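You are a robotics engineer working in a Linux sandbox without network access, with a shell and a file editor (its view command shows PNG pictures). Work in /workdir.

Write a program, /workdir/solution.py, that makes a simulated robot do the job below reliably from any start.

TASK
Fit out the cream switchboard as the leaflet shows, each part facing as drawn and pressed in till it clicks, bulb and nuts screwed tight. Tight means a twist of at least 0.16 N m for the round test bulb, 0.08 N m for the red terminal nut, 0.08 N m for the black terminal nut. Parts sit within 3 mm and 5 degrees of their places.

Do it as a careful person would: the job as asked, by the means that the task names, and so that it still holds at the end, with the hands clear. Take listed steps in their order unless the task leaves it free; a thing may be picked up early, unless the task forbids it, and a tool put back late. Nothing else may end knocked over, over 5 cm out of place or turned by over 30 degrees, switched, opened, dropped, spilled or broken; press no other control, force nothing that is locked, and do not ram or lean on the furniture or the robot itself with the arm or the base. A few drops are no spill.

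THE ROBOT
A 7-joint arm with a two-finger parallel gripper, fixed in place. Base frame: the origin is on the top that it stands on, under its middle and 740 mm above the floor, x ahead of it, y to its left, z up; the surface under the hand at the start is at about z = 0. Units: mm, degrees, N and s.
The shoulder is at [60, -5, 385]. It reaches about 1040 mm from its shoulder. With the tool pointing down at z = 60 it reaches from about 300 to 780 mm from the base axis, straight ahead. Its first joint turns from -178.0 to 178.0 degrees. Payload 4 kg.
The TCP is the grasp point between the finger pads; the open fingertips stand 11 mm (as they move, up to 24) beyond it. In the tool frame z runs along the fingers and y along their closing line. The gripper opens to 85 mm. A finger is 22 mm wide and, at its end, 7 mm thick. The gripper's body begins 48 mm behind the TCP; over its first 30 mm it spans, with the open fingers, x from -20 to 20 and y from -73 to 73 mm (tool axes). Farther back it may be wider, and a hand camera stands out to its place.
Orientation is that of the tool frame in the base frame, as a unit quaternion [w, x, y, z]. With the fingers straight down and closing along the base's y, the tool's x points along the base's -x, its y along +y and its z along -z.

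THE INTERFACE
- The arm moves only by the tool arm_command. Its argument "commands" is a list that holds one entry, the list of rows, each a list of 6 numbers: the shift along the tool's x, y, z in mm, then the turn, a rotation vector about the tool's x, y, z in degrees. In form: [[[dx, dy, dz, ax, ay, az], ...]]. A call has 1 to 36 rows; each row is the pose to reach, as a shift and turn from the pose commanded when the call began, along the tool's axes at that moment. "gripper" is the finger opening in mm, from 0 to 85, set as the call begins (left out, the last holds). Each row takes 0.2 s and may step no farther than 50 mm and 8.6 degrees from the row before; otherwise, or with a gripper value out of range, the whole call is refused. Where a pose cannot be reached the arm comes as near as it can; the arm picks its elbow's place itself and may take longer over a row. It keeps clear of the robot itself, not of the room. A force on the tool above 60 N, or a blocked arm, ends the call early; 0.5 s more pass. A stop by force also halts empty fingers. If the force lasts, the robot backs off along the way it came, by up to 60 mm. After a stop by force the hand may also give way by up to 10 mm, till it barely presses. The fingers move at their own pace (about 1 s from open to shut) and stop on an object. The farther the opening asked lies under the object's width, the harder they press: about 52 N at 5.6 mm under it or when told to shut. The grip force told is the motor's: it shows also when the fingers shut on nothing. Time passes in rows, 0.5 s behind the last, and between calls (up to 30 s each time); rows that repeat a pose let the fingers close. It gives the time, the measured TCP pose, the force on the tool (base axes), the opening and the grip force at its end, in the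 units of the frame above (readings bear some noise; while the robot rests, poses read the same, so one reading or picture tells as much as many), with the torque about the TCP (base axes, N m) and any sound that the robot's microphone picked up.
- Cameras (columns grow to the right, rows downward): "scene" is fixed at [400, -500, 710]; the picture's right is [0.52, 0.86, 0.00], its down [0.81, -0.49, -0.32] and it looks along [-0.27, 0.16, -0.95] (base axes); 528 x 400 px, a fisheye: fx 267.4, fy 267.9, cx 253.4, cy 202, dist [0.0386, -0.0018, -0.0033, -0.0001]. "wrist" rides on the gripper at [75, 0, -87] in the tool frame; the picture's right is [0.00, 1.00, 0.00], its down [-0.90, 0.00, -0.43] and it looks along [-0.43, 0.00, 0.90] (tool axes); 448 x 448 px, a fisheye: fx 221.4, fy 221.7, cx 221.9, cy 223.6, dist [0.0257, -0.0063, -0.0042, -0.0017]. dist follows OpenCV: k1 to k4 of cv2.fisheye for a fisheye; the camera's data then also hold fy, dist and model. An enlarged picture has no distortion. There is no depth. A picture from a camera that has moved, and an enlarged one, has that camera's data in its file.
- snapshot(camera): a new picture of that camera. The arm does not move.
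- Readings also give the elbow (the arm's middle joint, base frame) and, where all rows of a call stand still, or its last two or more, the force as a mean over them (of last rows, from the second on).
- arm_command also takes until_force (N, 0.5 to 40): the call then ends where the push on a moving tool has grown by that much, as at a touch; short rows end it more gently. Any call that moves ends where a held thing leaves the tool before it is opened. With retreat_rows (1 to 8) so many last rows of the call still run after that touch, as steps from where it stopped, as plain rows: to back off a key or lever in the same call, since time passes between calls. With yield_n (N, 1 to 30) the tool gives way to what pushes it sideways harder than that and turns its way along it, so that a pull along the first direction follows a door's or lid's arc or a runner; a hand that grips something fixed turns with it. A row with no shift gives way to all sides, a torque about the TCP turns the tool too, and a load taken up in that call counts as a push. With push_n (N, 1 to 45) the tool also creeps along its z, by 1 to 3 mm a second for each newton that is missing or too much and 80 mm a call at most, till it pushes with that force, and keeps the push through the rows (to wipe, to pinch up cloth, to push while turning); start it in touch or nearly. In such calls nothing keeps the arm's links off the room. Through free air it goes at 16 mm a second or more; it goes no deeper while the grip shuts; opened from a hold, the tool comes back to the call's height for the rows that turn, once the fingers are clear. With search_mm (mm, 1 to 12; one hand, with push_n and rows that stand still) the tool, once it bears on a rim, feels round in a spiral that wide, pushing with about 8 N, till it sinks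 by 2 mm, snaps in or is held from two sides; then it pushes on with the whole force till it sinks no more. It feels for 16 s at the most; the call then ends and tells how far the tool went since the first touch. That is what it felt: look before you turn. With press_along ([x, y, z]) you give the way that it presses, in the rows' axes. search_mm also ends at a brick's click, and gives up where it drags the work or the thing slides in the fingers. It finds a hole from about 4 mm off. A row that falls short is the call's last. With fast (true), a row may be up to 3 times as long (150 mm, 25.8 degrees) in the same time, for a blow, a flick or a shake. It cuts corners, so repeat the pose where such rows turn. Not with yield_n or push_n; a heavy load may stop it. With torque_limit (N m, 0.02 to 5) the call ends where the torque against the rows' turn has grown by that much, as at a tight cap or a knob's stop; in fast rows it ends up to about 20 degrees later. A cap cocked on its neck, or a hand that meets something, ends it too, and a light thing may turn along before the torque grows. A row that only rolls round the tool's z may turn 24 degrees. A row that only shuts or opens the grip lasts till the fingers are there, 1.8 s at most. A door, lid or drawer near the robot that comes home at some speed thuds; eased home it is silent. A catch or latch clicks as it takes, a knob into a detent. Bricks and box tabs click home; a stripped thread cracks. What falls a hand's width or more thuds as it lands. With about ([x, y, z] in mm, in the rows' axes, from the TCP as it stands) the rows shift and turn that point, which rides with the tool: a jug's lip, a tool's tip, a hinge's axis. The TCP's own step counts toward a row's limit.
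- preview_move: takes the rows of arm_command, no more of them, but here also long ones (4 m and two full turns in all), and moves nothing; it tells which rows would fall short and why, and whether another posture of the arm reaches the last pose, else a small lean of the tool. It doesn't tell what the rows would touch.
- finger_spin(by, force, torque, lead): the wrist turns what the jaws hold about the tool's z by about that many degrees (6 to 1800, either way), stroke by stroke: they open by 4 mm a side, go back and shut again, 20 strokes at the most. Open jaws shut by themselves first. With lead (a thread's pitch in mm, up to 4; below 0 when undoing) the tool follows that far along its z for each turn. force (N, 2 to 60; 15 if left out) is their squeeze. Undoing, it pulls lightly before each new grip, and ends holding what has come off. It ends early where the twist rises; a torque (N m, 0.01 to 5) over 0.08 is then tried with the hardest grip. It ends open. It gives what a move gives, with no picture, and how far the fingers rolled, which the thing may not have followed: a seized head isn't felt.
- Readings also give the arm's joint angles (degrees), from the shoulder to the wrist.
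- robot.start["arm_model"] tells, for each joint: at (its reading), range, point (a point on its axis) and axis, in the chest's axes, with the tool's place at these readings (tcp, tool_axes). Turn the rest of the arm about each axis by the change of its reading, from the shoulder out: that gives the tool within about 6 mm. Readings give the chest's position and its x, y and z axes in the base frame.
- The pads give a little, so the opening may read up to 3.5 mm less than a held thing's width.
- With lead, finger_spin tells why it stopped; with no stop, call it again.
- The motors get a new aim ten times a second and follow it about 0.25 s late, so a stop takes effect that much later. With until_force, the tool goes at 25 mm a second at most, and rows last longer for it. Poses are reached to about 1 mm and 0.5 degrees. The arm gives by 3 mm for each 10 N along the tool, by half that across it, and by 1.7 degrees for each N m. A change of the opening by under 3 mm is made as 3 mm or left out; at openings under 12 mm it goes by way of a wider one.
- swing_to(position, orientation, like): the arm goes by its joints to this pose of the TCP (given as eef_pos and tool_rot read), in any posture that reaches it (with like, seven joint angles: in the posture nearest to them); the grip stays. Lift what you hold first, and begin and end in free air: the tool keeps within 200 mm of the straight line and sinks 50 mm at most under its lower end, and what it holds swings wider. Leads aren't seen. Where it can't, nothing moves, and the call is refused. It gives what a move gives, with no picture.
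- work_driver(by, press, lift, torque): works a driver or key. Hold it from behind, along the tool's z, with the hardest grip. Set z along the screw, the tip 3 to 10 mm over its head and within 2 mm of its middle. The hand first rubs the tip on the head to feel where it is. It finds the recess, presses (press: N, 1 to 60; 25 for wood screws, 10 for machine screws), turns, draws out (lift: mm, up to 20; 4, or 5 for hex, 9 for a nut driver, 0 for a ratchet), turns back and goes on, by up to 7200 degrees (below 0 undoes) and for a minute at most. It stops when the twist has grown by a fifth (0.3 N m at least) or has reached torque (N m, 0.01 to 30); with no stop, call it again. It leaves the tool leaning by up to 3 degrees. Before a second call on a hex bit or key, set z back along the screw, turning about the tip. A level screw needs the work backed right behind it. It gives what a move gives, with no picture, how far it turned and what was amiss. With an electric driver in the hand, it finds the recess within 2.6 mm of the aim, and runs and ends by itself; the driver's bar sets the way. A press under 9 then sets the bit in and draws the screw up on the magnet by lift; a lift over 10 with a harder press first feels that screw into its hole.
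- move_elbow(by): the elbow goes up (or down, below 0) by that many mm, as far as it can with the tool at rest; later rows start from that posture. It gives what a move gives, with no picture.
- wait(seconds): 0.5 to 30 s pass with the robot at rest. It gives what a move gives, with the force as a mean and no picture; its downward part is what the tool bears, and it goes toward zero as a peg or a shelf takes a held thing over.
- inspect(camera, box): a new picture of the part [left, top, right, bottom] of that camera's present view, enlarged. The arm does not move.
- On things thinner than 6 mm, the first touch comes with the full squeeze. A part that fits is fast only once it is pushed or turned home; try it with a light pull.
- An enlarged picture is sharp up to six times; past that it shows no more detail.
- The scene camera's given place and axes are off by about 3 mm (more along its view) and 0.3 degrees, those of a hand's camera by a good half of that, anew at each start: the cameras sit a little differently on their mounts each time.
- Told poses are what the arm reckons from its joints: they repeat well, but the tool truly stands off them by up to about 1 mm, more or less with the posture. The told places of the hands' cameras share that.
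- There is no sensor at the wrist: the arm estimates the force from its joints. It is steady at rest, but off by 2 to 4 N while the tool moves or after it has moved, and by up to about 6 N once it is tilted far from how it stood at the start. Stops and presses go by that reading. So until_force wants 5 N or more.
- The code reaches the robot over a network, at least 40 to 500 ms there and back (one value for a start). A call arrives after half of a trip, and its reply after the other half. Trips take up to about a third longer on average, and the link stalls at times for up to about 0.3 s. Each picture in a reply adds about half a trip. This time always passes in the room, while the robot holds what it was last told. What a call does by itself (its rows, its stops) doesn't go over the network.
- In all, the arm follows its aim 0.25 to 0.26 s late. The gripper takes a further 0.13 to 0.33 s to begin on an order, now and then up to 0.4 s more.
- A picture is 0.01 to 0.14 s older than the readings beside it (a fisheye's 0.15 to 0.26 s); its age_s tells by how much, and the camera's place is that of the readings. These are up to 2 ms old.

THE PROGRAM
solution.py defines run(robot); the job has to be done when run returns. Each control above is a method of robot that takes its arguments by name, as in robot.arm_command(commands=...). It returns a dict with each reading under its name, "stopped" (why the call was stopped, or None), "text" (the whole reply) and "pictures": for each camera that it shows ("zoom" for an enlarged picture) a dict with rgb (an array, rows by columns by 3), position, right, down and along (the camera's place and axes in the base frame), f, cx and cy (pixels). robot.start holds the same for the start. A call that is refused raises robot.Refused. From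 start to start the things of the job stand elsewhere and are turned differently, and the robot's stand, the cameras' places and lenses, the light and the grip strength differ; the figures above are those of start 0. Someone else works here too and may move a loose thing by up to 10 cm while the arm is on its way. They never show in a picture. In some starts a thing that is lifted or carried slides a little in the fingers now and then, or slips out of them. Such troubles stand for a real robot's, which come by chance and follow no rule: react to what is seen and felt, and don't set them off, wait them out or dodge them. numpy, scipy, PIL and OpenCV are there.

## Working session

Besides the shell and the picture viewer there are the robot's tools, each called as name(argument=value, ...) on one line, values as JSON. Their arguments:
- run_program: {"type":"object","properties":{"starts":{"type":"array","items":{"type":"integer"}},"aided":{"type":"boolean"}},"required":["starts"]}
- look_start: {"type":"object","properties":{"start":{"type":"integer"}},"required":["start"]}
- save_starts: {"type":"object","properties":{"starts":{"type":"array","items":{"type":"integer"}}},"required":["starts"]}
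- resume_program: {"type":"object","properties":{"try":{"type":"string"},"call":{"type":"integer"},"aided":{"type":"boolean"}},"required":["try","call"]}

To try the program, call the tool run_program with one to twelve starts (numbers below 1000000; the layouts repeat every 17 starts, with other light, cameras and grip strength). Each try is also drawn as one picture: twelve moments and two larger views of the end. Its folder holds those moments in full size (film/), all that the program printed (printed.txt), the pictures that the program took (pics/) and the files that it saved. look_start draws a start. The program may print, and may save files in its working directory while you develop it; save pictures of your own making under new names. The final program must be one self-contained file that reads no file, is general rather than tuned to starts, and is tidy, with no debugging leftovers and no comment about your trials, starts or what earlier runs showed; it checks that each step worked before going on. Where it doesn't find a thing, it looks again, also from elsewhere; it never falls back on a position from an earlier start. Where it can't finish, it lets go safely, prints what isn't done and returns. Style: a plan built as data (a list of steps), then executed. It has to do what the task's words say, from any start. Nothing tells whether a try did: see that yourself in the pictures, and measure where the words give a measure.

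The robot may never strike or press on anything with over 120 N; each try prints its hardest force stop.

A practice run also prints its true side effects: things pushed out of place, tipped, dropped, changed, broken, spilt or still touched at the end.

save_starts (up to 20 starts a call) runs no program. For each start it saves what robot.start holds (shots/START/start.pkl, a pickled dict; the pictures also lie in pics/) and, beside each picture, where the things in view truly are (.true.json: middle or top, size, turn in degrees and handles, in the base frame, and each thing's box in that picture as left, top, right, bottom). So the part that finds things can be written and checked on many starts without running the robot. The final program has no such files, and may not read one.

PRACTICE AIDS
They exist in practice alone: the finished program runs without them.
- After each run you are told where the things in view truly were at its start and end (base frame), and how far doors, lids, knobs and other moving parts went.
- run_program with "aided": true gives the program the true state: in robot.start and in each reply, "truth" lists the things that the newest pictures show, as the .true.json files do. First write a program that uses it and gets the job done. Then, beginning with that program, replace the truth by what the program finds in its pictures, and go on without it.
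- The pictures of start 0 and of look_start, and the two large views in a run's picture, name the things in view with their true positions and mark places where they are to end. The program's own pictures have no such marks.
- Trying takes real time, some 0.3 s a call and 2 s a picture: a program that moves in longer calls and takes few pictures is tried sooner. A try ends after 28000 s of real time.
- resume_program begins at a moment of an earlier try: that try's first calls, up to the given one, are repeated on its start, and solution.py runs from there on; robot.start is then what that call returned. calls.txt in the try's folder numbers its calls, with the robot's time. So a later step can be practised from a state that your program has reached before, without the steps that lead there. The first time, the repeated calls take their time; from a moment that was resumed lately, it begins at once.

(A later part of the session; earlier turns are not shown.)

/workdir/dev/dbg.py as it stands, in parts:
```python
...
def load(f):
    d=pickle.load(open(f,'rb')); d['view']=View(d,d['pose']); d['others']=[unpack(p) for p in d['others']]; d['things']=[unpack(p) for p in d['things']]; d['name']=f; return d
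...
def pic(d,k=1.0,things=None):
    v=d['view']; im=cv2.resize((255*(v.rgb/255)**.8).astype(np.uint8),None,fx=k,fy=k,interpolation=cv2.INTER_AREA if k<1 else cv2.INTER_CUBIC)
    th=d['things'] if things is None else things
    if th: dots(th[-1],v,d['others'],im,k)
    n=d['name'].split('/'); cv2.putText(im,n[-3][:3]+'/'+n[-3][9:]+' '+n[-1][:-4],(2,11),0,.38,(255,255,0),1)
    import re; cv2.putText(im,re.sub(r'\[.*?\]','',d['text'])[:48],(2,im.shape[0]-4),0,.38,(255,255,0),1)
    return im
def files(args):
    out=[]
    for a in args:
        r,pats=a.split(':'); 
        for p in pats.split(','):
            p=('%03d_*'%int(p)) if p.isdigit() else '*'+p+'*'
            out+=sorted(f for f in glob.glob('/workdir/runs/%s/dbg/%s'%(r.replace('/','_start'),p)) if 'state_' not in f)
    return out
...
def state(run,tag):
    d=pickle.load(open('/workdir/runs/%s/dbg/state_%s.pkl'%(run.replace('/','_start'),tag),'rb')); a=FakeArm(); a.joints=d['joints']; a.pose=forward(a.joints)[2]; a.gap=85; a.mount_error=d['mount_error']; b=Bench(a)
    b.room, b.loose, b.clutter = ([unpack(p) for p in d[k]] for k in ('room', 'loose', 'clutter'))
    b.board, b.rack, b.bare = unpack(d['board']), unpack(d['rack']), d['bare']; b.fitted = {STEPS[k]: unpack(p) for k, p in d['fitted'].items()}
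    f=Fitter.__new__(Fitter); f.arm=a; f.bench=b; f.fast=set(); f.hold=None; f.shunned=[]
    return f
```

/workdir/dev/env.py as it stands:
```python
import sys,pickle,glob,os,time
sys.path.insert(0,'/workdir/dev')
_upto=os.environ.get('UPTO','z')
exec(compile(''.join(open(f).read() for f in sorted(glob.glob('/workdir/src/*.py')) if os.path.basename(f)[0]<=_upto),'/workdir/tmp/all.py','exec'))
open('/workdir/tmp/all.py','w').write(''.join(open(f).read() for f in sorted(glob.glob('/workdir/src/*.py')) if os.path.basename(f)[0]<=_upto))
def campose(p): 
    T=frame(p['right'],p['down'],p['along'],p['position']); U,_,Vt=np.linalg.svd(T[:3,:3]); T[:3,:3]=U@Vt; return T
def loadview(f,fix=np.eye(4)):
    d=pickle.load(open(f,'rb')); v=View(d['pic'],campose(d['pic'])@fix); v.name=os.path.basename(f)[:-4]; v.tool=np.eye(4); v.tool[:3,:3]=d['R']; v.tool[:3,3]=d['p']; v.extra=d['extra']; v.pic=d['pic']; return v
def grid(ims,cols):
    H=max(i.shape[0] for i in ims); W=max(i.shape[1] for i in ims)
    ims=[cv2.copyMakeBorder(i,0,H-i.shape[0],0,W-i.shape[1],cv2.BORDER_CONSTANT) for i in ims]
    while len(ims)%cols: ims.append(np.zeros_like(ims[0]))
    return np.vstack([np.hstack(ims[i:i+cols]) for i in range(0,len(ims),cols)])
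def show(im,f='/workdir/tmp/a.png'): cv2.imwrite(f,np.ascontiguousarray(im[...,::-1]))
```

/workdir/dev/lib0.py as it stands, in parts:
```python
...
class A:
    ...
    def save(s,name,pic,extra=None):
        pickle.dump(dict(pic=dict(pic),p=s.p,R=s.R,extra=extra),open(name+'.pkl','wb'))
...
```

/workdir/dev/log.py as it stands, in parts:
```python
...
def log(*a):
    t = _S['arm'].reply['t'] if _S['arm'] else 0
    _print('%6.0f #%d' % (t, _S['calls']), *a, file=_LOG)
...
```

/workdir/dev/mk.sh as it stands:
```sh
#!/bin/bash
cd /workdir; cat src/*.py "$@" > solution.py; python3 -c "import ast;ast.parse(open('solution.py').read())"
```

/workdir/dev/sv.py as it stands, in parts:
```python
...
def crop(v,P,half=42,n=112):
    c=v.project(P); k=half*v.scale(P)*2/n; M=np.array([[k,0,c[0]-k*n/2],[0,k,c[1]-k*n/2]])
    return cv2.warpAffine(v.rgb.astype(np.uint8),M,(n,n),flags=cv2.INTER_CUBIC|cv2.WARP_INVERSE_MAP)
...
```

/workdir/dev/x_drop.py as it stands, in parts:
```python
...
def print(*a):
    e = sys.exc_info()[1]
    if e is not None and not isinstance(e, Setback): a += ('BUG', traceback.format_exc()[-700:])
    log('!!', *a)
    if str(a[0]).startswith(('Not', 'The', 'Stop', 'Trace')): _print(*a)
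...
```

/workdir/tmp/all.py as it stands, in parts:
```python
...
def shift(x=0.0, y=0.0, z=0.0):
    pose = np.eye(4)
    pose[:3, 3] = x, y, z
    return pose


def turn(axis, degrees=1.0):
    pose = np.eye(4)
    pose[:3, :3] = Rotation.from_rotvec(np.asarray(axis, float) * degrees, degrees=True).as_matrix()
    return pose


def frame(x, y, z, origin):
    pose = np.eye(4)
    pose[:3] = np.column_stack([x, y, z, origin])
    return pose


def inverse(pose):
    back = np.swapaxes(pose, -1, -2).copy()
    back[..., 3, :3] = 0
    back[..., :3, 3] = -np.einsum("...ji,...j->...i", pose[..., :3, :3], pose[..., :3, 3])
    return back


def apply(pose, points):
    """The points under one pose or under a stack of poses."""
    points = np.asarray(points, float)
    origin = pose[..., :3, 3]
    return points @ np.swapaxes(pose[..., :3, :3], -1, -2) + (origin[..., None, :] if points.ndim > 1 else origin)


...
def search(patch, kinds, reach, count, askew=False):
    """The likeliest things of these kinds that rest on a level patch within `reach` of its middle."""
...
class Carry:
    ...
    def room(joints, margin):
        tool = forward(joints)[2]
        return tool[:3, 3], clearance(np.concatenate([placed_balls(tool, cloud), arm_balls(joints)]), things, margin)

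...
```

```bash
cd /workdir; rm -rf tmp/src_038; cp -r src tmp/src_038; cat > dev/ends.py <<'E'
import sys,glob
from PIL import Image, ImageDraw
fs=sorted(glob.glob('/workdir/runs/%s_start*/film.png'%sys.argv[1]))
im=Image.new('RGB',(4*400,((len(fs)+3)//4)*300))
for k,f in enumerate(fs):
    t=Image.open(f).crop((760,600,1160,900)); ImageDraw.Draw(t).text((3,3),f.split('/')[-2],fill=(0,255,255)); im.paste(t,(k%4*400,k//4*300))
im.save('/workdir/tmp/a.png')
E
python3 dev/ends.py 038; sed -n '/^@dataclass/,$p' src/b_models.py | tail -150
```

```text
    def resting(self, up):
        """Its pose on a level top, with the direction `up` upward and its middle over the origin."""
        side = unit(np.cross(up, Z)) if abs(up[2]) < 0.999 else X
        rest = inverse(frame(side, np.cross(up, side), up, self.middle))
        return shift(z=-apply(rest, self.corners)[:, 2].min()) @ rest


PINS = ((0, 12.5), (-9.5, -9.5), (9.5, -9.5))
ROUND = 12

REGULATOR = Kind("fan regulator", [block("silver", 50, 50, 0, 12, 2), peg("grey", 42, 42), rod("steel", 6, 12, 23),
                                   block("blue", 26, 5, 12, 12.1, at=(0, -20))], press_gap=24)
BLACK_SOCKET = Kind("black socket", socket("black"), press_gap=30)
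WHITE_SOCKET = Kind("white socket", socket("white"), press_gap=30)
HOLDER = Kind("bulb holder", [block("brown", 50, 50, 0, 9, 2), peg("grey", 42, 42), rod("hole", 29, 29.5, 29.55),
                              lathe("brown", [(38, 9), (38, 28.5), (36, 29.5)]),
                              *screws(9, itertools.product((-19, 19), repeat=2))], 4, press_gap=25)
BLACK_TERMINAL = Kind("black terminal", terminal("black"), 4, press_gap=9)
RED_TERMINAL = Kind("red terminal", terminal("red"), 4, press_gap=9)
PIANO = Kind("piano switch", module("white", 23) + rocker("white", 14.6, 28.3, "red", 11), press_gap=35)
PILOT = Kind("pilot lamp", module("black", 23) + [lathe("orange", [(14, 11)] + cap(14, 12.5, 19))], 2, press_gap=24)
FUSE_BASE = Kind("fuse base", [block("white", 30, 58, 0, 14), peg("white", 24, 44), block("shade", 15.2, 37.2, 14, 14.05),
                               *screws(14, [(0, -24.4), (0, 24.4)])], 2, press_gap=38)
MAIN = Kind("main switch", module("black", 36) + rocker("red", 28, 30.5, "white", 24), press_gap=37)
NIGHT_LAMP = Kind("night lamp", [block("white", 40, 44, 0, 18, 4), lathe("green", [(31.5, 18)] + cap(32.3, 22.8, 36)),
                                 block("black", 18, 3.2, 18, 18.5, at=(0, -18.4)),
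                                 *[lathe("brass", [(d, 0), (d, -13), (d - 2, -14)], at, 12)
                                   for d, at in zip((7, 4.6, 4.6), PINS)]])
BULB = Kind("test bulb", [lathe("white", [(26.2, 3.6)] + cap(45.2, 30.5, 53.2, -24)), rod("white", 26.2, 0, 3.6),
                          lathe("steel", [(26, 0), (26, -15.4), (17.2, -18.8)])],
            ROUND, round_grips(45, 28.5, 32.5), entry=16.5, pitch=3.6, torque=0.35, lean=12)
BLACK_NUT = Kind("black nut", nut("black"), ROUND, round_grips(18, 5, 17.5), entry=12, pitch=1.0, torque=0.2)
RED_NUT = Kind("red nut", nut("red"), ROUND, round_grips(18, 5, 17.5), entry=12, pitch=1.0, torque=0.2)
KNOB = Kind("regulator knob", [lathe("blue", [(23.6, 0), (24.8, 15.3), (21.7, 17.7)]), rod("hole", 6.5, -0.05, 0),
                               block("white", 1.8, 9, 17.7, 17.8, at=(0, 6))],
            grips=round_grips(23.8, 1, 15.5, range(0, 180, 36)), entry=11)
CARRIER = Kind("fuse carrier", [block("white", 20, 46, 0, 17, 3), peg("brass", 14, 36, 10), block("blue", 10, 22, 17, 17.1)],
               2, entry=10, press_gap=16)


@dataclass(eq=False)
class Step:
    """One part of the leaflet: where its seat is on the board, and the size of its cut-out if it goes into one."""
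    kind: Kind
    x: float
    y: float
    z: float = 0.0
    cutout: tuple = None


# The leaflet's pictures 2, 3 and 4 in turn.  The tall bulb of picture 4 comes last, so that the hand can turn the nuts.
PLAN = [
    [Step(REGULATOR, 122, 40, cutout=(43.2, 43.2)),
     Step(BLACK_SOCKET, 58, 40, cutout=(43.2, 43.2)),
     Step(WHITE_SOCKET, -6, 40, cutout=(43.2, 43.2)),
     Step(HOLDER, -72, 40, cutout=(43.2, 43.2)),
     Step(BLACK_TERMINAL, -135, 16, cutout=(15.2, 15.2)),
     Step(RED_TERMINAL, -135, 66, cutout=(15.2, 15.2))],
    [Step(PIANO, 127, -54, cutout=(18.2, 45.2)),
     Step(PIANO, 89, -54, cutout=(18.2, 45.2)),
     Step(PIANO, 51, -54, cutout=(18.2, 45.2)),
     Step(PIANO, 13, -54, cutout=(18.2, 45.2)),
     Step(PILOT, -27, -54, cutout=(18.2, 45.2)),
     Step(FUSE_BASE, -71, -54, cutout=(25.2, 45.2)),
     Step(MAIN, -122, -54, cutout=(31.2, 45.2))],
    [Step(KNOB, 122, 40, 12),
     Step(CARRIER, -71, -54, 14),
     Step(NIGHT_LAMP, -6, 40, 16),
     Step(BLACK_NUT, -135, 16, 10),
     Step(RED_NUT, -135, 66, 10)],
    [Step(BULB, -72, 40, 31.8)],
]
STEPS = [step for stage in PLAN for step in stage]
KINDS = list(dict.fromkeys(step.kind for step in STEPS))

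BOARD_TOP = 45.0
RACK_TOP = 22.5
BULB_POCKET = shift(-75, 0, RACK_TOP + 4.7)
BOARD = Kind("switchboard", [block("cream", 320, 190, 0, BOARD_TOP), block("steel", 366, 22, 0, 5),
                             *[block("cavity", *step.cutout, BOARD_TOP, BOARD_TOP + 0.05, at=(step.x, step.y))
                               for step in STEPS if step.cutout]], rests=[np.eye(4)])
RACK = Kind("rack", [block("wood", 220, 55, 0, RACK_TOP), rod("hole", 27.5, RACK_TOP, RACK_TOP + 0.05, (-75, 0)),
                     *[block("hole", width, length, RACK_TOP, RACK_TOP + 0.05, at=(x, 0))
                       for x, width, length in ((-20, 15.2, 15.2), (25, 15.2, 15.2), (80, 27.2, 28))]], rests=[np.eye(4)])
LEAFLET = Kind("leaflet", [block("white", 420, 302, -2, 0, at=(0, 151)).placed(shift(z=4) @ turn(X, 60.3))],
               rests=[np.eye(4)])
LEAFLET_STAND = [Solid("stand", [[x, y, z] for x in (-212, 212)
                                 for y, z in ((-2, 0), (-2, 4), (148, 268), (158, 268), (200, 0))])]
ROBOT = [block("robot", 206, 350, 72, 101, at=(18, 45)), rod("robot", 218, 0, 73), rod("robot", 104, 0, 430, (60, 0)),
         rod("robot", 90, 72, 125, (-52, 170)), rod("robot", 46, 72, 900, (-52, 170)),
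         rod("robot", 116, 680, 900, (-15, 155))]
TABLE = [block("table", 4000, 4000, -100, 0)]
WALLS = [block("wall", 4000, 400, -100, 2000, at=(0, 660)),
         *[block("wall", 400, 4000, -100, 2000, at=(x, 0)) for x in (-940, 1000)]]


@dataclass(eq=False)
class Thing:
    """Solids at a pose; `doubt` is by how much it may stand out beyond them, `merit` how surely it was recognised."""
    solids: list
    pose: np.ndarray
    doubt: float = 0.0
    kind: Kind = None
    merit: float = 0.0

    def __post_init__(self):
        low, high = np.min([s.low for s in self.solids], 0), np.max([s.high for s in self.solids], 0)
        self.centre, self.half = (low + high) / 2, (high - low) / 2

    @property
    def middle(self):
        return self.pose[:3, :3] @ self.centre + self.pose[:3, 3]

    @property
    def corners(self):
        return apply(self.pose, self.kind.corners)

    def bulk(self):
        return [solid for solid in self.solids if solid.thickness > 1]

    def bounds(self):
        middle, half = self.middle, np.abs(self.pose[:3, :3]) @ self.half + self.doubt
        return middle - half, middle + half


def finger_tip(gap):
    """How far the fingertips stand beyond the TCP."""
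    return np.sqrt(57.5 ** 2 - (gap / 2 - 5.7) ** 2) - 33


def prism(half_width, outline):
    return Solid("hand", [[x, y, z] for x in (-half_width, half_width) for y, z in outline])


def finger_solids(gap):
    """Pad, claw, inner link and outer links of both fingers, in the tool frame."""
    y, z = gap / 2, finger_tip(gap)
    knee = apply(turn(Z, 0.54 * (85 - gap) - 6.8), 31.7 * X)[:2] + (30.6, -83.5)
    finger = [prism(11, [(y, z), (y + 7, z), (y + 7, z - 38), (y, z - 38)]),
              prism(7.5, [(y + 7, z - 6), (y + 11.5, z - 6), (y + 13.8, z - 12), (y + 14.5, z - 42), (y + 7, z - 42)]),
              prism(14.5, [(y + 1, z - 38), (y + 13, z - 38), (y + 30, z - 45), (y + 31, z - 55), (y + 1, z - 50)]),
              prism(19, [(y + 1, z - 59), (y + 13, z - 55), (20, -82), (7, -80)]),
              prism(14.5, [(y + 20, z - 50), (y + 31, z - 48), knee + (7, 1), knee + (2, -7), (30, -90)])]
    return finger + [solid.placed(turn(Z, 180)) for solid in finger]


PALM = [prism(12, [(-21, -47), (21, -47), (-42, -82), (42, -82), (-42, -101), (42, -101)]),
        rod("hand", 78, -215, -100), rod("hand", 100, -355, -215), block("hand", 28, 40, -121, -83, at=(-44, 0))]
CAMERA_MOUNT = [block("hand", 27, 27, -26, 1).placed(shift(75, 0, -87) @ turn(Y, -25.5)),
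                block("hand", 40, 12, -127, -103, at=(55, 0)), block("hand", 55, 92, -174, -134, at=(62, 0))]
```

View /workdir/tmp/a.png

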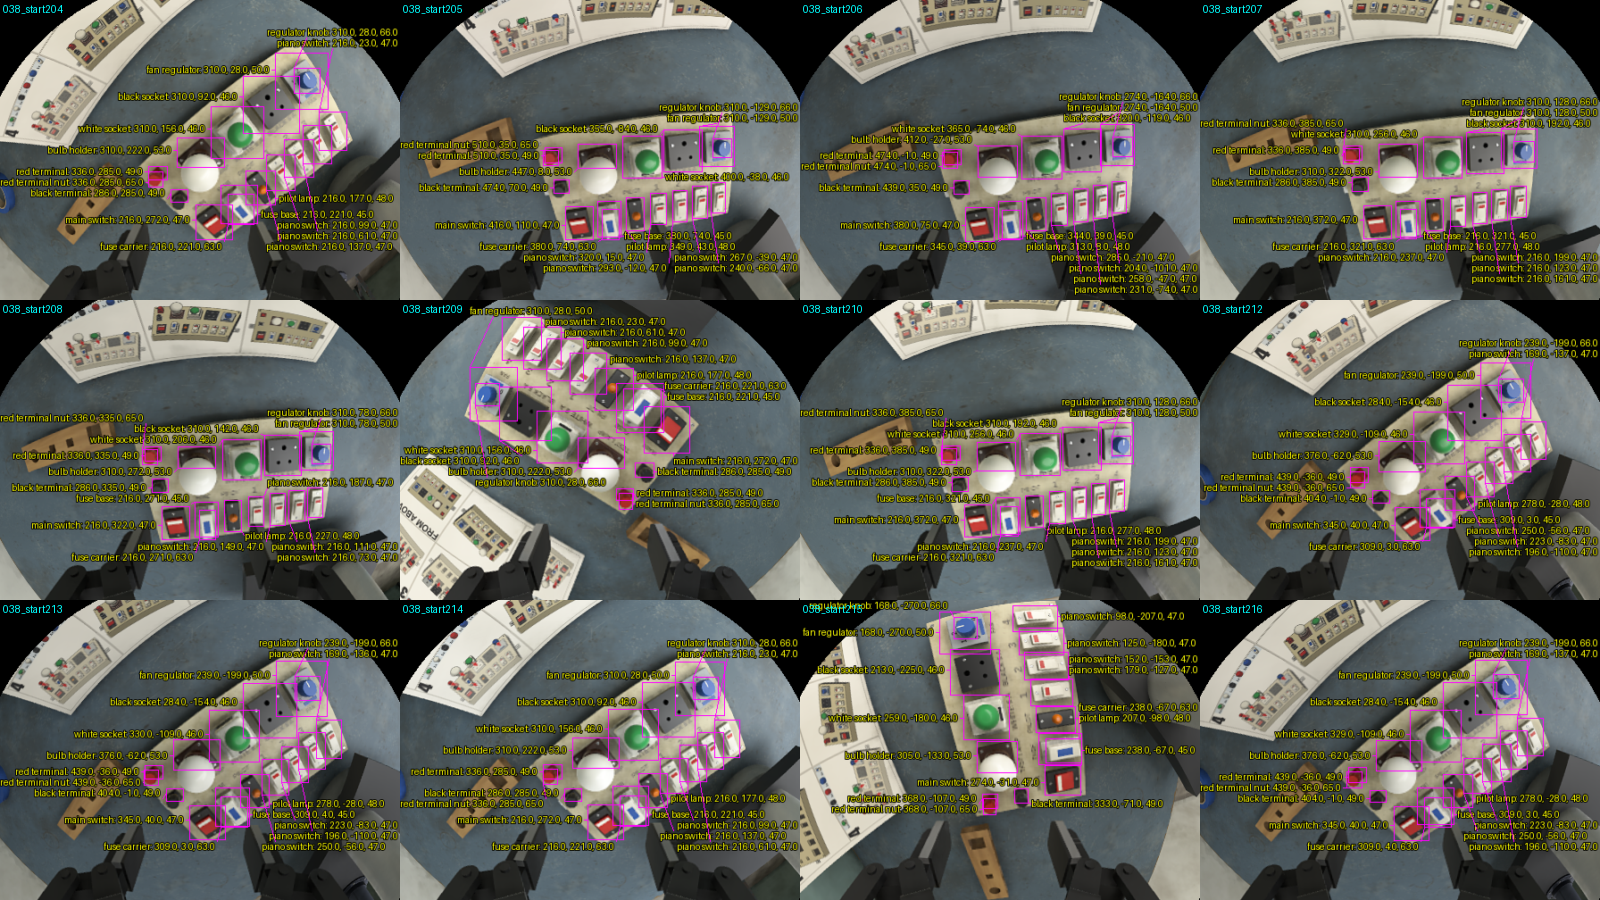

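```bash
cd /workdir; cat > dev/audit.py <<'E'
import sys,glob,re
for f in sorted(glob.glob('/workdir/runs/%s_start*/log.txt'%sys.argv[1])):
    steps=re.split(r'=====',open(f).read())[1:]; out=[]; sounds=set()
    for s in steps:
        name=s.split('\n')[0].strip(); n=len(re.findall(r'heard [^|]*snap',s)); hs=re.findall(r' h (-?[\d.]+)',s)
        sounds|=set(x.strip() for x in re.findall(r'heard ([^|]*)\|',s))
        if 'nut' in name or 'bulb' in name and 'holder' not in name:
            sp=[l for l in s.split('\n') if 'finger_spin' in l]
            tot=sum(float(re.search(r"'fingers rolled': ([-\d.]+)",l).group(1)) for l in sp)
            out.append('%s:%d°%s h%s'%(name.split()[1][:5],tot,'T' if 'rose to the torque' in sp[-1] else '?',hs[-1]))
        elif n!=1 or abs(float(hs[-1]))>1.2: out.append('%s snaps %d h%s'%(name,n,hs[-1]))
    print(f.split('/')[-2],out,sounds-{'None','snap'})
E
python3 dev/audit.py 038; python3 dev/audit.py 037
```

```text
038_start204 ['6 piano switch snaps 1 h1.8', 'black:2162°T h0.7', 'red:2124°T h0.8', 'test:1079°T h0.2'] set()
038_start205 ['black:2123°T h0.9', 'red:2143°T h0.4', 'test:1075°T h-0.0'] set()
038_start206 ['black:2137°T h0.2', 'red:2153°T h0.6', 'test:1060°T h-0.3'] set()
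038_start207 ['black:2130°T h0.5', 'red:2141°T h0.3', 'test:1065°T h-0.0'] set()
038_start208 ['black:2173°T h0.5', 'red:2123°T h0.3', 'test:1076°T h-0.2'] set()
038_start209 ['black:2162°T h0.4', 'red:2129°T h0.6', 'test:1042°T h0.0'] {'thud'}
038_start210 ['black:2172°T h0.3', 'red:2136°T h0.6', 'test:1074°T h-0.1'] set()
038_start212 ['black:2133°T h0.4', 'red:2137°T h0.5', 'test:1065°T h0.1'] set()
038_start213 ['black:2162°T h0.5', 'red:2141°T h0.8', 'test:1065°T h0.2'] set()
038_start214 ['black:2162°T h0.6', 'red:2137°T h0.6', 'test:1064°T h0.0'] set()
038_start215 ['black:2123°T h0.4', 'red:2171°T h0.2', 'test:1061°T h-0.1'] set()
038_start216 ['black:2140°T h0.6', 'red:2162°T h0.5', 'test:1075°T h-0.0'] set()
037_start34 ['black:2129°T h0.5', 'red:2134°T h1.0', 'test:1041°T h0.2'] set()
037_start35 ['black:2176°T h0.2', 'red:2143°T h0.5', 'test:1075°T h0.0'] set()
037_start36 ['black:2152°T h0.3', 'red:2162°T h0.5', 'test:1070°T h-0.1'] set()
037_start37 ['black:2162°T h0.4', 'red:2162°T h0.7', 'test:1065°T h-0.0'] set()
037_start38 ['black:2162°T h1.0', 'red:2162°T h0.6', 'test:1078°T h-0.2'] set()Traceback (most recent call last):
  File "/workdir/dev/audit.py", line 11, in <module>
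    elif n!=1 or abs(float(hs[-1]))>1.2: out.append('%s snaps %d h%s'%(name,n,hs[-1]))
                                                                              ~~^^^^
IndexError: list index out of range
```

```bash
cd /workdir; c(){ awk -v a=$2 -v b=$3 '{n=substr($2,2)+0; if(n>=a&&n<=b) print}' runs/038_start$1/log.txt | grep -v -E "_tile|_board|goal shift" | cut -c1-210; echo; }; c 215 436 470; c 208 412 430; c 214 142 160; c 204 1022 1050
```

```text
   695 #436 dbg/113_confirm_piano_switch piano switch r2 [ 181.7 -396.3   11.6] p0.89 e0.91 s1.00 x0.00 ok d [ 0.2 -1.8  0.1] [ 0.1  0.  -0. ]
   714 #444   travel to [  25. -530.   91.] [-118.   72.    1.   68.  -47.   79.  -35.]
   716 #447 dbg/114_hand_piano_switch e0.96 d(tool) [-0.9  0.2 -0.5] [ 0.  -1.3  0.1] gap 54.0
   722 #451 dbg/115_hand_piano_switch e0.91 d(tool) [ 0.7 -0.1  0.2] [0.1 8.  0. ] gap 54.0
   724 #452   target [  22.7 -530.1   28.7] at [  22.6 -530.2   34. ] rot [-0.1  0.2  0.1]
   724 #453    arm_command {'until_force': 5} [22.4, -530.4, 34.0] F [0.1, 0.8, 4.0] gap 54.0 heard None | stopped in row 2: FORCE's line, as far along as the tool got {}
   726 #454    arm_command {'until_force': 5} [22.6, -530.4, 33.3] F [-0.2, 1.1, 2.6] gap 54.0 heard None | stopped in row 3: FORCE's line, as far along as the tool got {}
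   727 #454 !! piano switch: something is in the way where it was to stand
   738 #458   travel to [ -67. -540.   89.] [ -86.   57.    3.   86.   39.   46. -122.]
   746 #462 survey [  40. -530.   14.]
   752 #465   travel to [ 107. -541.  466.] [-82.  35.   1.  47.   4. 100. -99.]

   629 #412 dbg/112_seat_red_terminal e0.95 h 0.2
   629 #412 ===== 6 piano switch
   629 #412 plan piano switch 48 none 0.1s
   629 #412 plan piano switch 72 none 0.1s
   629 #412 plan piano switch 37 w54 hold 2.1 pick 0.6 (6) put 0.4 (6) at [ 392. -250.   12.] 0.3s
   639 #417   travel to [ 395. -110.   88.] [-16.  42.  -0. 120.   8.  23.  22.]
   641 #420 dbg/113_confirm_piano_switch piano switch r2 [ 398.2 -109.2   12.3] p0.65 e0.74 s1.00 x0.00 ok d [ 0.7 -0.4  0.8] [-2.9  3.5  0.8]
   644 #422    arm_command {'until_force': 8.0} [397.3, -108.9, 37.4] F [0.8, 1.2, 0.0] gap 62.8 heard None | stopped in row 12: FORCE's line, as far along as the tool got {}
   648 #423    arm_command {'until_force': 8.0} [397.2, -109.0, 37.4] F [1.0, 0.5, 0.3] gap 62.8 heard None | stopped in row 3: FORCE's line, as far along as the tool got {}
   649 #423 !! piano switch: the hand met something on its way down
   651 #424 survey [ 398. -109.   12.]
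   657 #428   travel to [337. -90. 467.] [-19.  -6.  -0. 102.  -0.  80.   0.]

   210 #145   travel to [ 216. -111.  100.] [  1.  45.   1. 141.  55.  25. -10.]
   213 #148 dbg/066_confirm_fan_regulator fan regulator r0 [ 209.6 -117.8   18.9] p0.72 e0.86 s1.00 x0.00 ok d [-0.7 -0.3  0.4] [-0.4  0.5 -0.2]
   221 #152 !! fan regulator: the fingers did not shut on it as they should
   222 #153 survey [ 210. -118.   19.]
   231 #157   travel to [283. -90. 467.] [ -16.   -5.    2.  101.    3.   91. -110.]

  1581 #1023 dbg/203_hand_black_nut e0.89 d(tool) [0.1 0.5 0.1] [-0.  0. -0.] gap 18.7
  1586 #1028 dbg/205_hand_black_nut e0.83 d(tool) [0.  0.2 0. ] [ 0.1 -0.   0. ] gap 18.7
  1588 #1029   target [284.9 285.6  86.5] at [285.6 285.5 101.2] rot [-0.1 -0.1  0.1]
  1588 #1030    arm_command {'until_force': 8.0} [285.1, 285.7, 92.6] F [-1.2, -0.3, 1.1] gap 18.7 heard None | stopped in row 5: FORCE's line, as far along as the tool got {}
  1589 #1031    arm_command {'until_force': 8.0} [285.1, 285.8, 92.6] F [-1.4, -0.3, 1.1] gap 18.7 heard None | stopped in row 3: FORCE's line, as far along as the tool got {}
  1590 #1032    finger_spin {'by': 720} [284.7, 285.5, 90.1] F [-1.2, -0.5, 0.1] gap 28.4 heard None |  {'fingers rolled': 720.0, 'strokes': 5}
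  1640 #1033    finger_spin {'by': 720} [285.0, 285.4, 86.8] F [-1.1, 0.2, 0.3] gap 28.4 heard None |  {'fingers rolled': 720.0, 'strokes': 6}
  1700 #1034    finger_spin {'by': 720} [285.0, 285.2, 83.0] F [0.9, -0.8, 0.9] gap 28.4 heard None |  {'fingers rolled': 720.0, 'strokes': 6}
  1765 #1039 dbg/207_seat_black_nut e0.95 h 0.2
  1765 #1039 !! screw anew black nut
  1769 #1041   travel to [286. 285. 146.] [ 52.  33.   1. 122.  -1.  26. -80.]
  1773 #1044    finger_spin {'by': 720} [285.8, 285.2, 86.9] F [0.0, -0.5, 0.9] gap 27.5 heard None | the twist at the wrist rose to the torque asked for {'fingers rolled': 2.0, 'strokes': 2}
  1788 #1048 dbg/209_seat_black_nut e0.94 h 0.7
  1788 #1048 ===== 17 red nut
  1788 #1048 plan red nut 12 w18 hold 1.7 pick 0.8 (0) put 0.8 (0) at [336. 285.  55.] 0.3s
```

```bash
cd /workdir/dev; export OMP_NUM_THREADS=1 OPENBLAS_NUM_THREADS=1; cat > t31.py <<'E'
from dbg import *
ims=[]
for run in ('038/207','038/205','038/213'):
    for pat in ('seat_bulb_holder','seat_red_terminal','seat_pilot','seat_fuse_base','seat_fuse_carrier'):
        d=load(files([run+':'+pat])[-1]); ims.append(cv2.resize(pic(d,1.0,[]),(330,330),interpolation=cv2.INTER_AREA))
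show(grid(ims,5))
E
python3 t31.py
```

```text
(no output)
```

View /workdir/tmp/a.png

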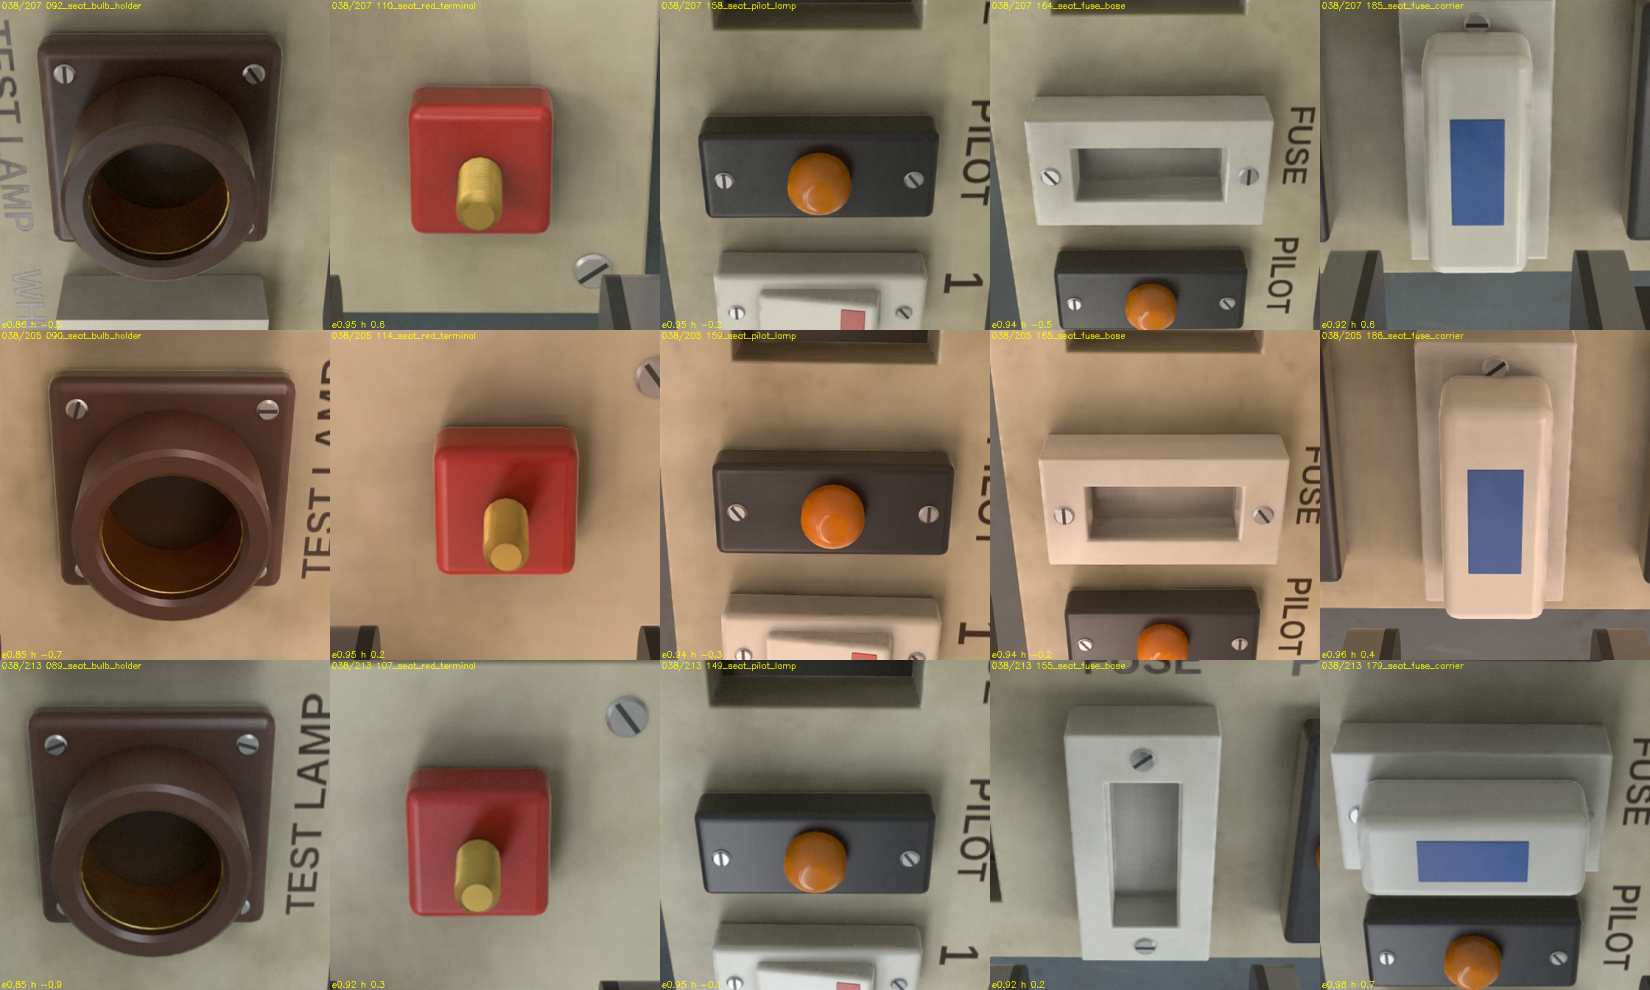

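```bash
cd /workdir; ls runs/038_start207/pics | head -30; ls tmp | grep -i -E "leaf" | head; grep -n -E "located|big" runs/038_start207/log.txt | cut -c1-120
```

```text
000_scene.json
000_scene.png
000_wrist.json
000_wrist.png
006_zoom.json
006_zoom.png
007_zoom.json
007_zoom.png
012_zoom.json
012_zoom.png
013_zoom.json
013_zoom.png
018_zoom.json
018_zoom.png
023_zoom.json
023_zoom.png
027_zoom.json
027_zoom.png
031_zoom.json
031_zoom.png
036_zoom.json
036_zoom.png
042_zoom.json
042_zoom.png
047_zoom.json
047_zoom.png
056_zoom.json
056_zoom.png
064_zoom.json
064_zoom.png
2:     7 #5   big switchboard r0 [265.1 254.2  22.5] p0.88 e0.98 s0.99 x0.22 ok -90.0
3:     7 #6   big switchboard r0 [265.6 253.6  22.5] p0.86 e0.96 s0.82 x0.52 ok -90.0
4:     7 #6 located switchboard [265.6 253.6   0. ] -90.0 merit 1.30
6:    13 #10   big leaflet r0 [575.6 278.4 134.7] p0.76 e0.43 s0.65 x0.29 BAD -91.7
7:    13 #11   big leaflet r0 [577.9 288.9 134.7] p0.80 e0.98 s0.64 x0.72 ok -95.9
8:    13 #11 located leaflet [502.7 296.7  -0. ] -95.9 merit 1.06
27:    84 #51   big leaflet r0 [580.8 287.1 134.7] p0.78 e1.00 s0.63 x0.30 ok -95.9
28:    84 #52   big leaflet r0 [580.5 287.1 134.7] p0.80 e0.99 s0.64 x0.58 ok -95.9
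29:    84 #52 located leaflet [505.2 294.8   0.1] -95.9 merit 1.21
31:    91 #56   big rack r0 [383.7 565.4  11.4] p0.80 e0.97 s1.00 x0.30 ok -90.0
32:    91 #57   big rack r0 [383.8 565.5  11.4] p0.83 e0.96 s1.00 x0.15 ok -90.0
33:    91 #57 located rack [383.8 565.5   0.1] -90.0 merit 1.63
507:  2062 #1074   big rack r0 [383.7 565.4  11.3] p0.79 e0.97 s1.00 x0.51 ok -90.0
508:  2062 #1075   big rack r0 [383.6 565.2  11.3] p0.82 e0.97 s1.00 x0.21 ok -90.0
509:  2062 #1075 located rack [383.6 565.2  -0. ] -90.0 merit 1.58
```

```bash
cd /workdir/dev; export OMP_NUM_THREADS=1 OPENBLAS_NUM_THREADS=1; cat > t32.py <<'E'
from dbg import *
import json
ims=[]
for run in ('207','205','213','209'):
    f=state('038/'+run,'explored'); L=f.bench.room[3].pose@shift(z=4)@turn(X,60.3)
    n=[l for l in open('/workdir/runs/038_start%s/log.txt'%run) if 'located leaflet' in l][-1].split()[1][1:]
    fs=sorted(glob.glob('/workdir/runs/038_start%s/pics/*_zoom.png'%run)); best=None
    for p in fs[:16]:
        j=json.load(open(p[:-4]+'.json')); im=cv2.imread(p)[...,::-1]
        P=frame(j['right'],j['down'],j['along'],j['position']); c=apply(inverse(P),apply(L,[[-210,302,0],[210,302,0],[210,0,0],[-210,0,0]]))
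        if c[:,2].min()<10: continue
        px=c[:,:2]/c[:,2:]*j['f']+(j['cx'],j['cy'])
        if px.min()>-5 and px.max()<im.shape[0]+5:
            a=cv2.contourArea(px.astype(np.float32))
            if not best or a>best[0]: best=(a,im,px)
    if best:
        H=cv2.getPerspectiveTransform(best[2].astype(np.float32),np.float32([[0,0],[840,0],[840,604],[0,604]])); ims.append(cv2.warpPerspective(np.ascontiguousarray(best[1]),H,(840,604),flags=cv2.INTER_CUBIC))
show(grid(ims,2))
E
python3 t32.py
```

```text
(no output)
```

View /workdir/tmp/a.png

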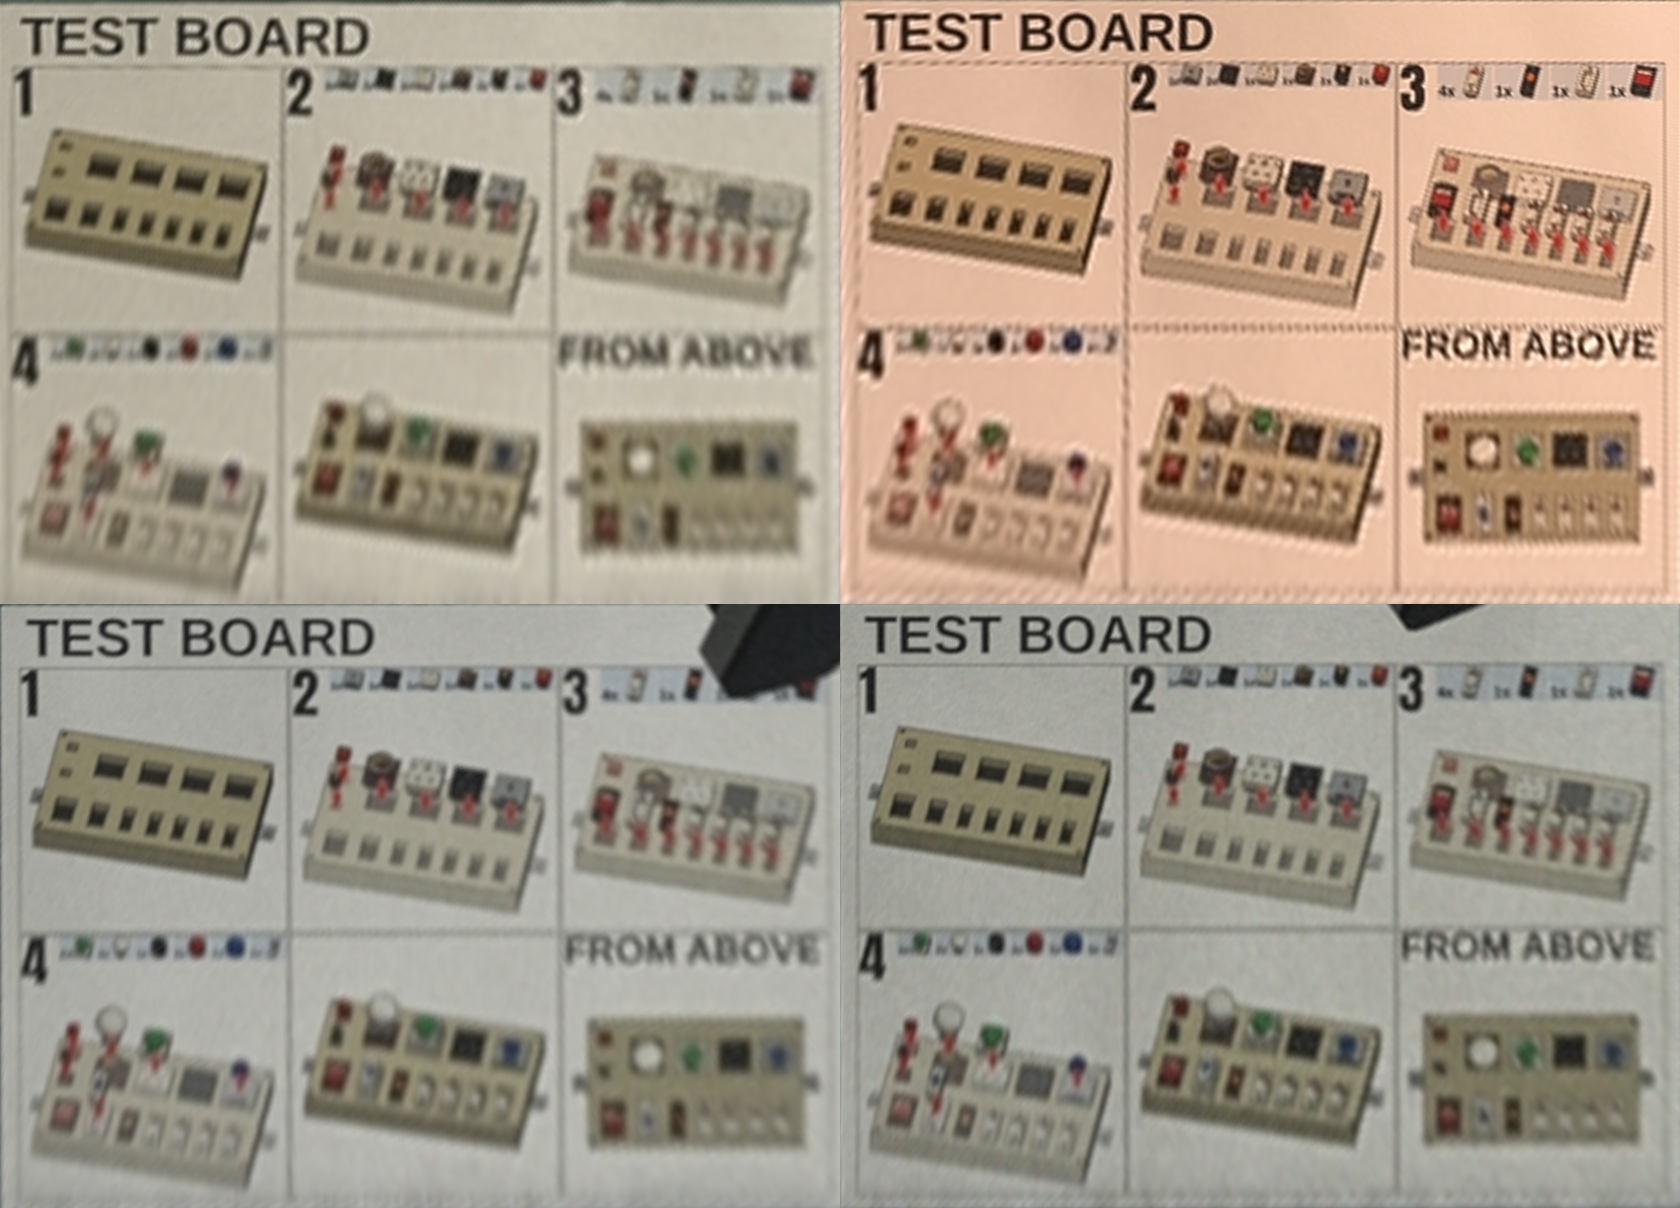

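```bash
cd /workdir; dev/mk.sh; wc -l solution.py; awk 'length>125' solution.py | wc -l; grep -n -E "open\(|pickle|truth|import |#" solution.py | grep -v -- "# ---" | cut -c1-170; head -30 solution.py; cp solution.py tmp/final_039.py
```

```text
2051 solution.py
0
7:import functools
8:import itertools
9:from dataclasses import dataclass, replace
10:from operator import attrgetter
12:import cv2
13:import numpy as np
14:from scipy.spatial import ConvexHull
15:from scipy.spatial.transform import Rotation
18:# Poses, solids and cameras
168:# The things of the job
332:# The leaflet's pictures 2, 3 and 4 in turn.  The tall bulb of picture 4 comes last, so that the hand can turn the nuts.
435:# Seeing
438:# Paints against the table's: log brightness and its spread, log(red / green), log(blue / yellow), spread of these.
607:        # Over the board, black parts and cut-outs may look like any dark paint.
841:# Kinematics and planning
847:JOINT_HIGH = np.array([112, 126, 175, 145, 175, 117, 175.0])  # The first joint keeps the arm this side of the post.
1263:# The arm and its camera
1382:# Knowing the work place
1385:# Places to look down on, in the board frame.
1651:# The job
"""Fit out the cream switchboard as its leaflet shows.

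The parts are known as sets of convex solids.  They are found and measured by fitting these models to enlarged
pictures of the hand camera; grasps and arm paths are planned against what was seen.  Units: mm, degrees, N, s.
Board frame and part frames: x to the right and y to the far side as on the leaflet, z up, origin in the seating face.
"""
import functools
import itertools
from dataclasses import dataclass, replace
from operator import attrgetter

import cv2
import numpy as np
from scipy.spatial import ConvexHull
from scipy.spatial.transform import Rotation

# ---------------------------------------------------------------------------------------------------------------------
# Poses, solids and cameras
# ---------------------------------------------------------------------------------------------------------------------

X, Y, Z = np.eye(3)


def unit(v):
    return v / np.maximum(np.linalg.norm(v, axis=-1, keepdims=True), 1e-12)


def shift(x=0.0, y=0.0, z=0.0):
    pose = np.eye(4)
    pose[:3, 3] = x, y, z
```

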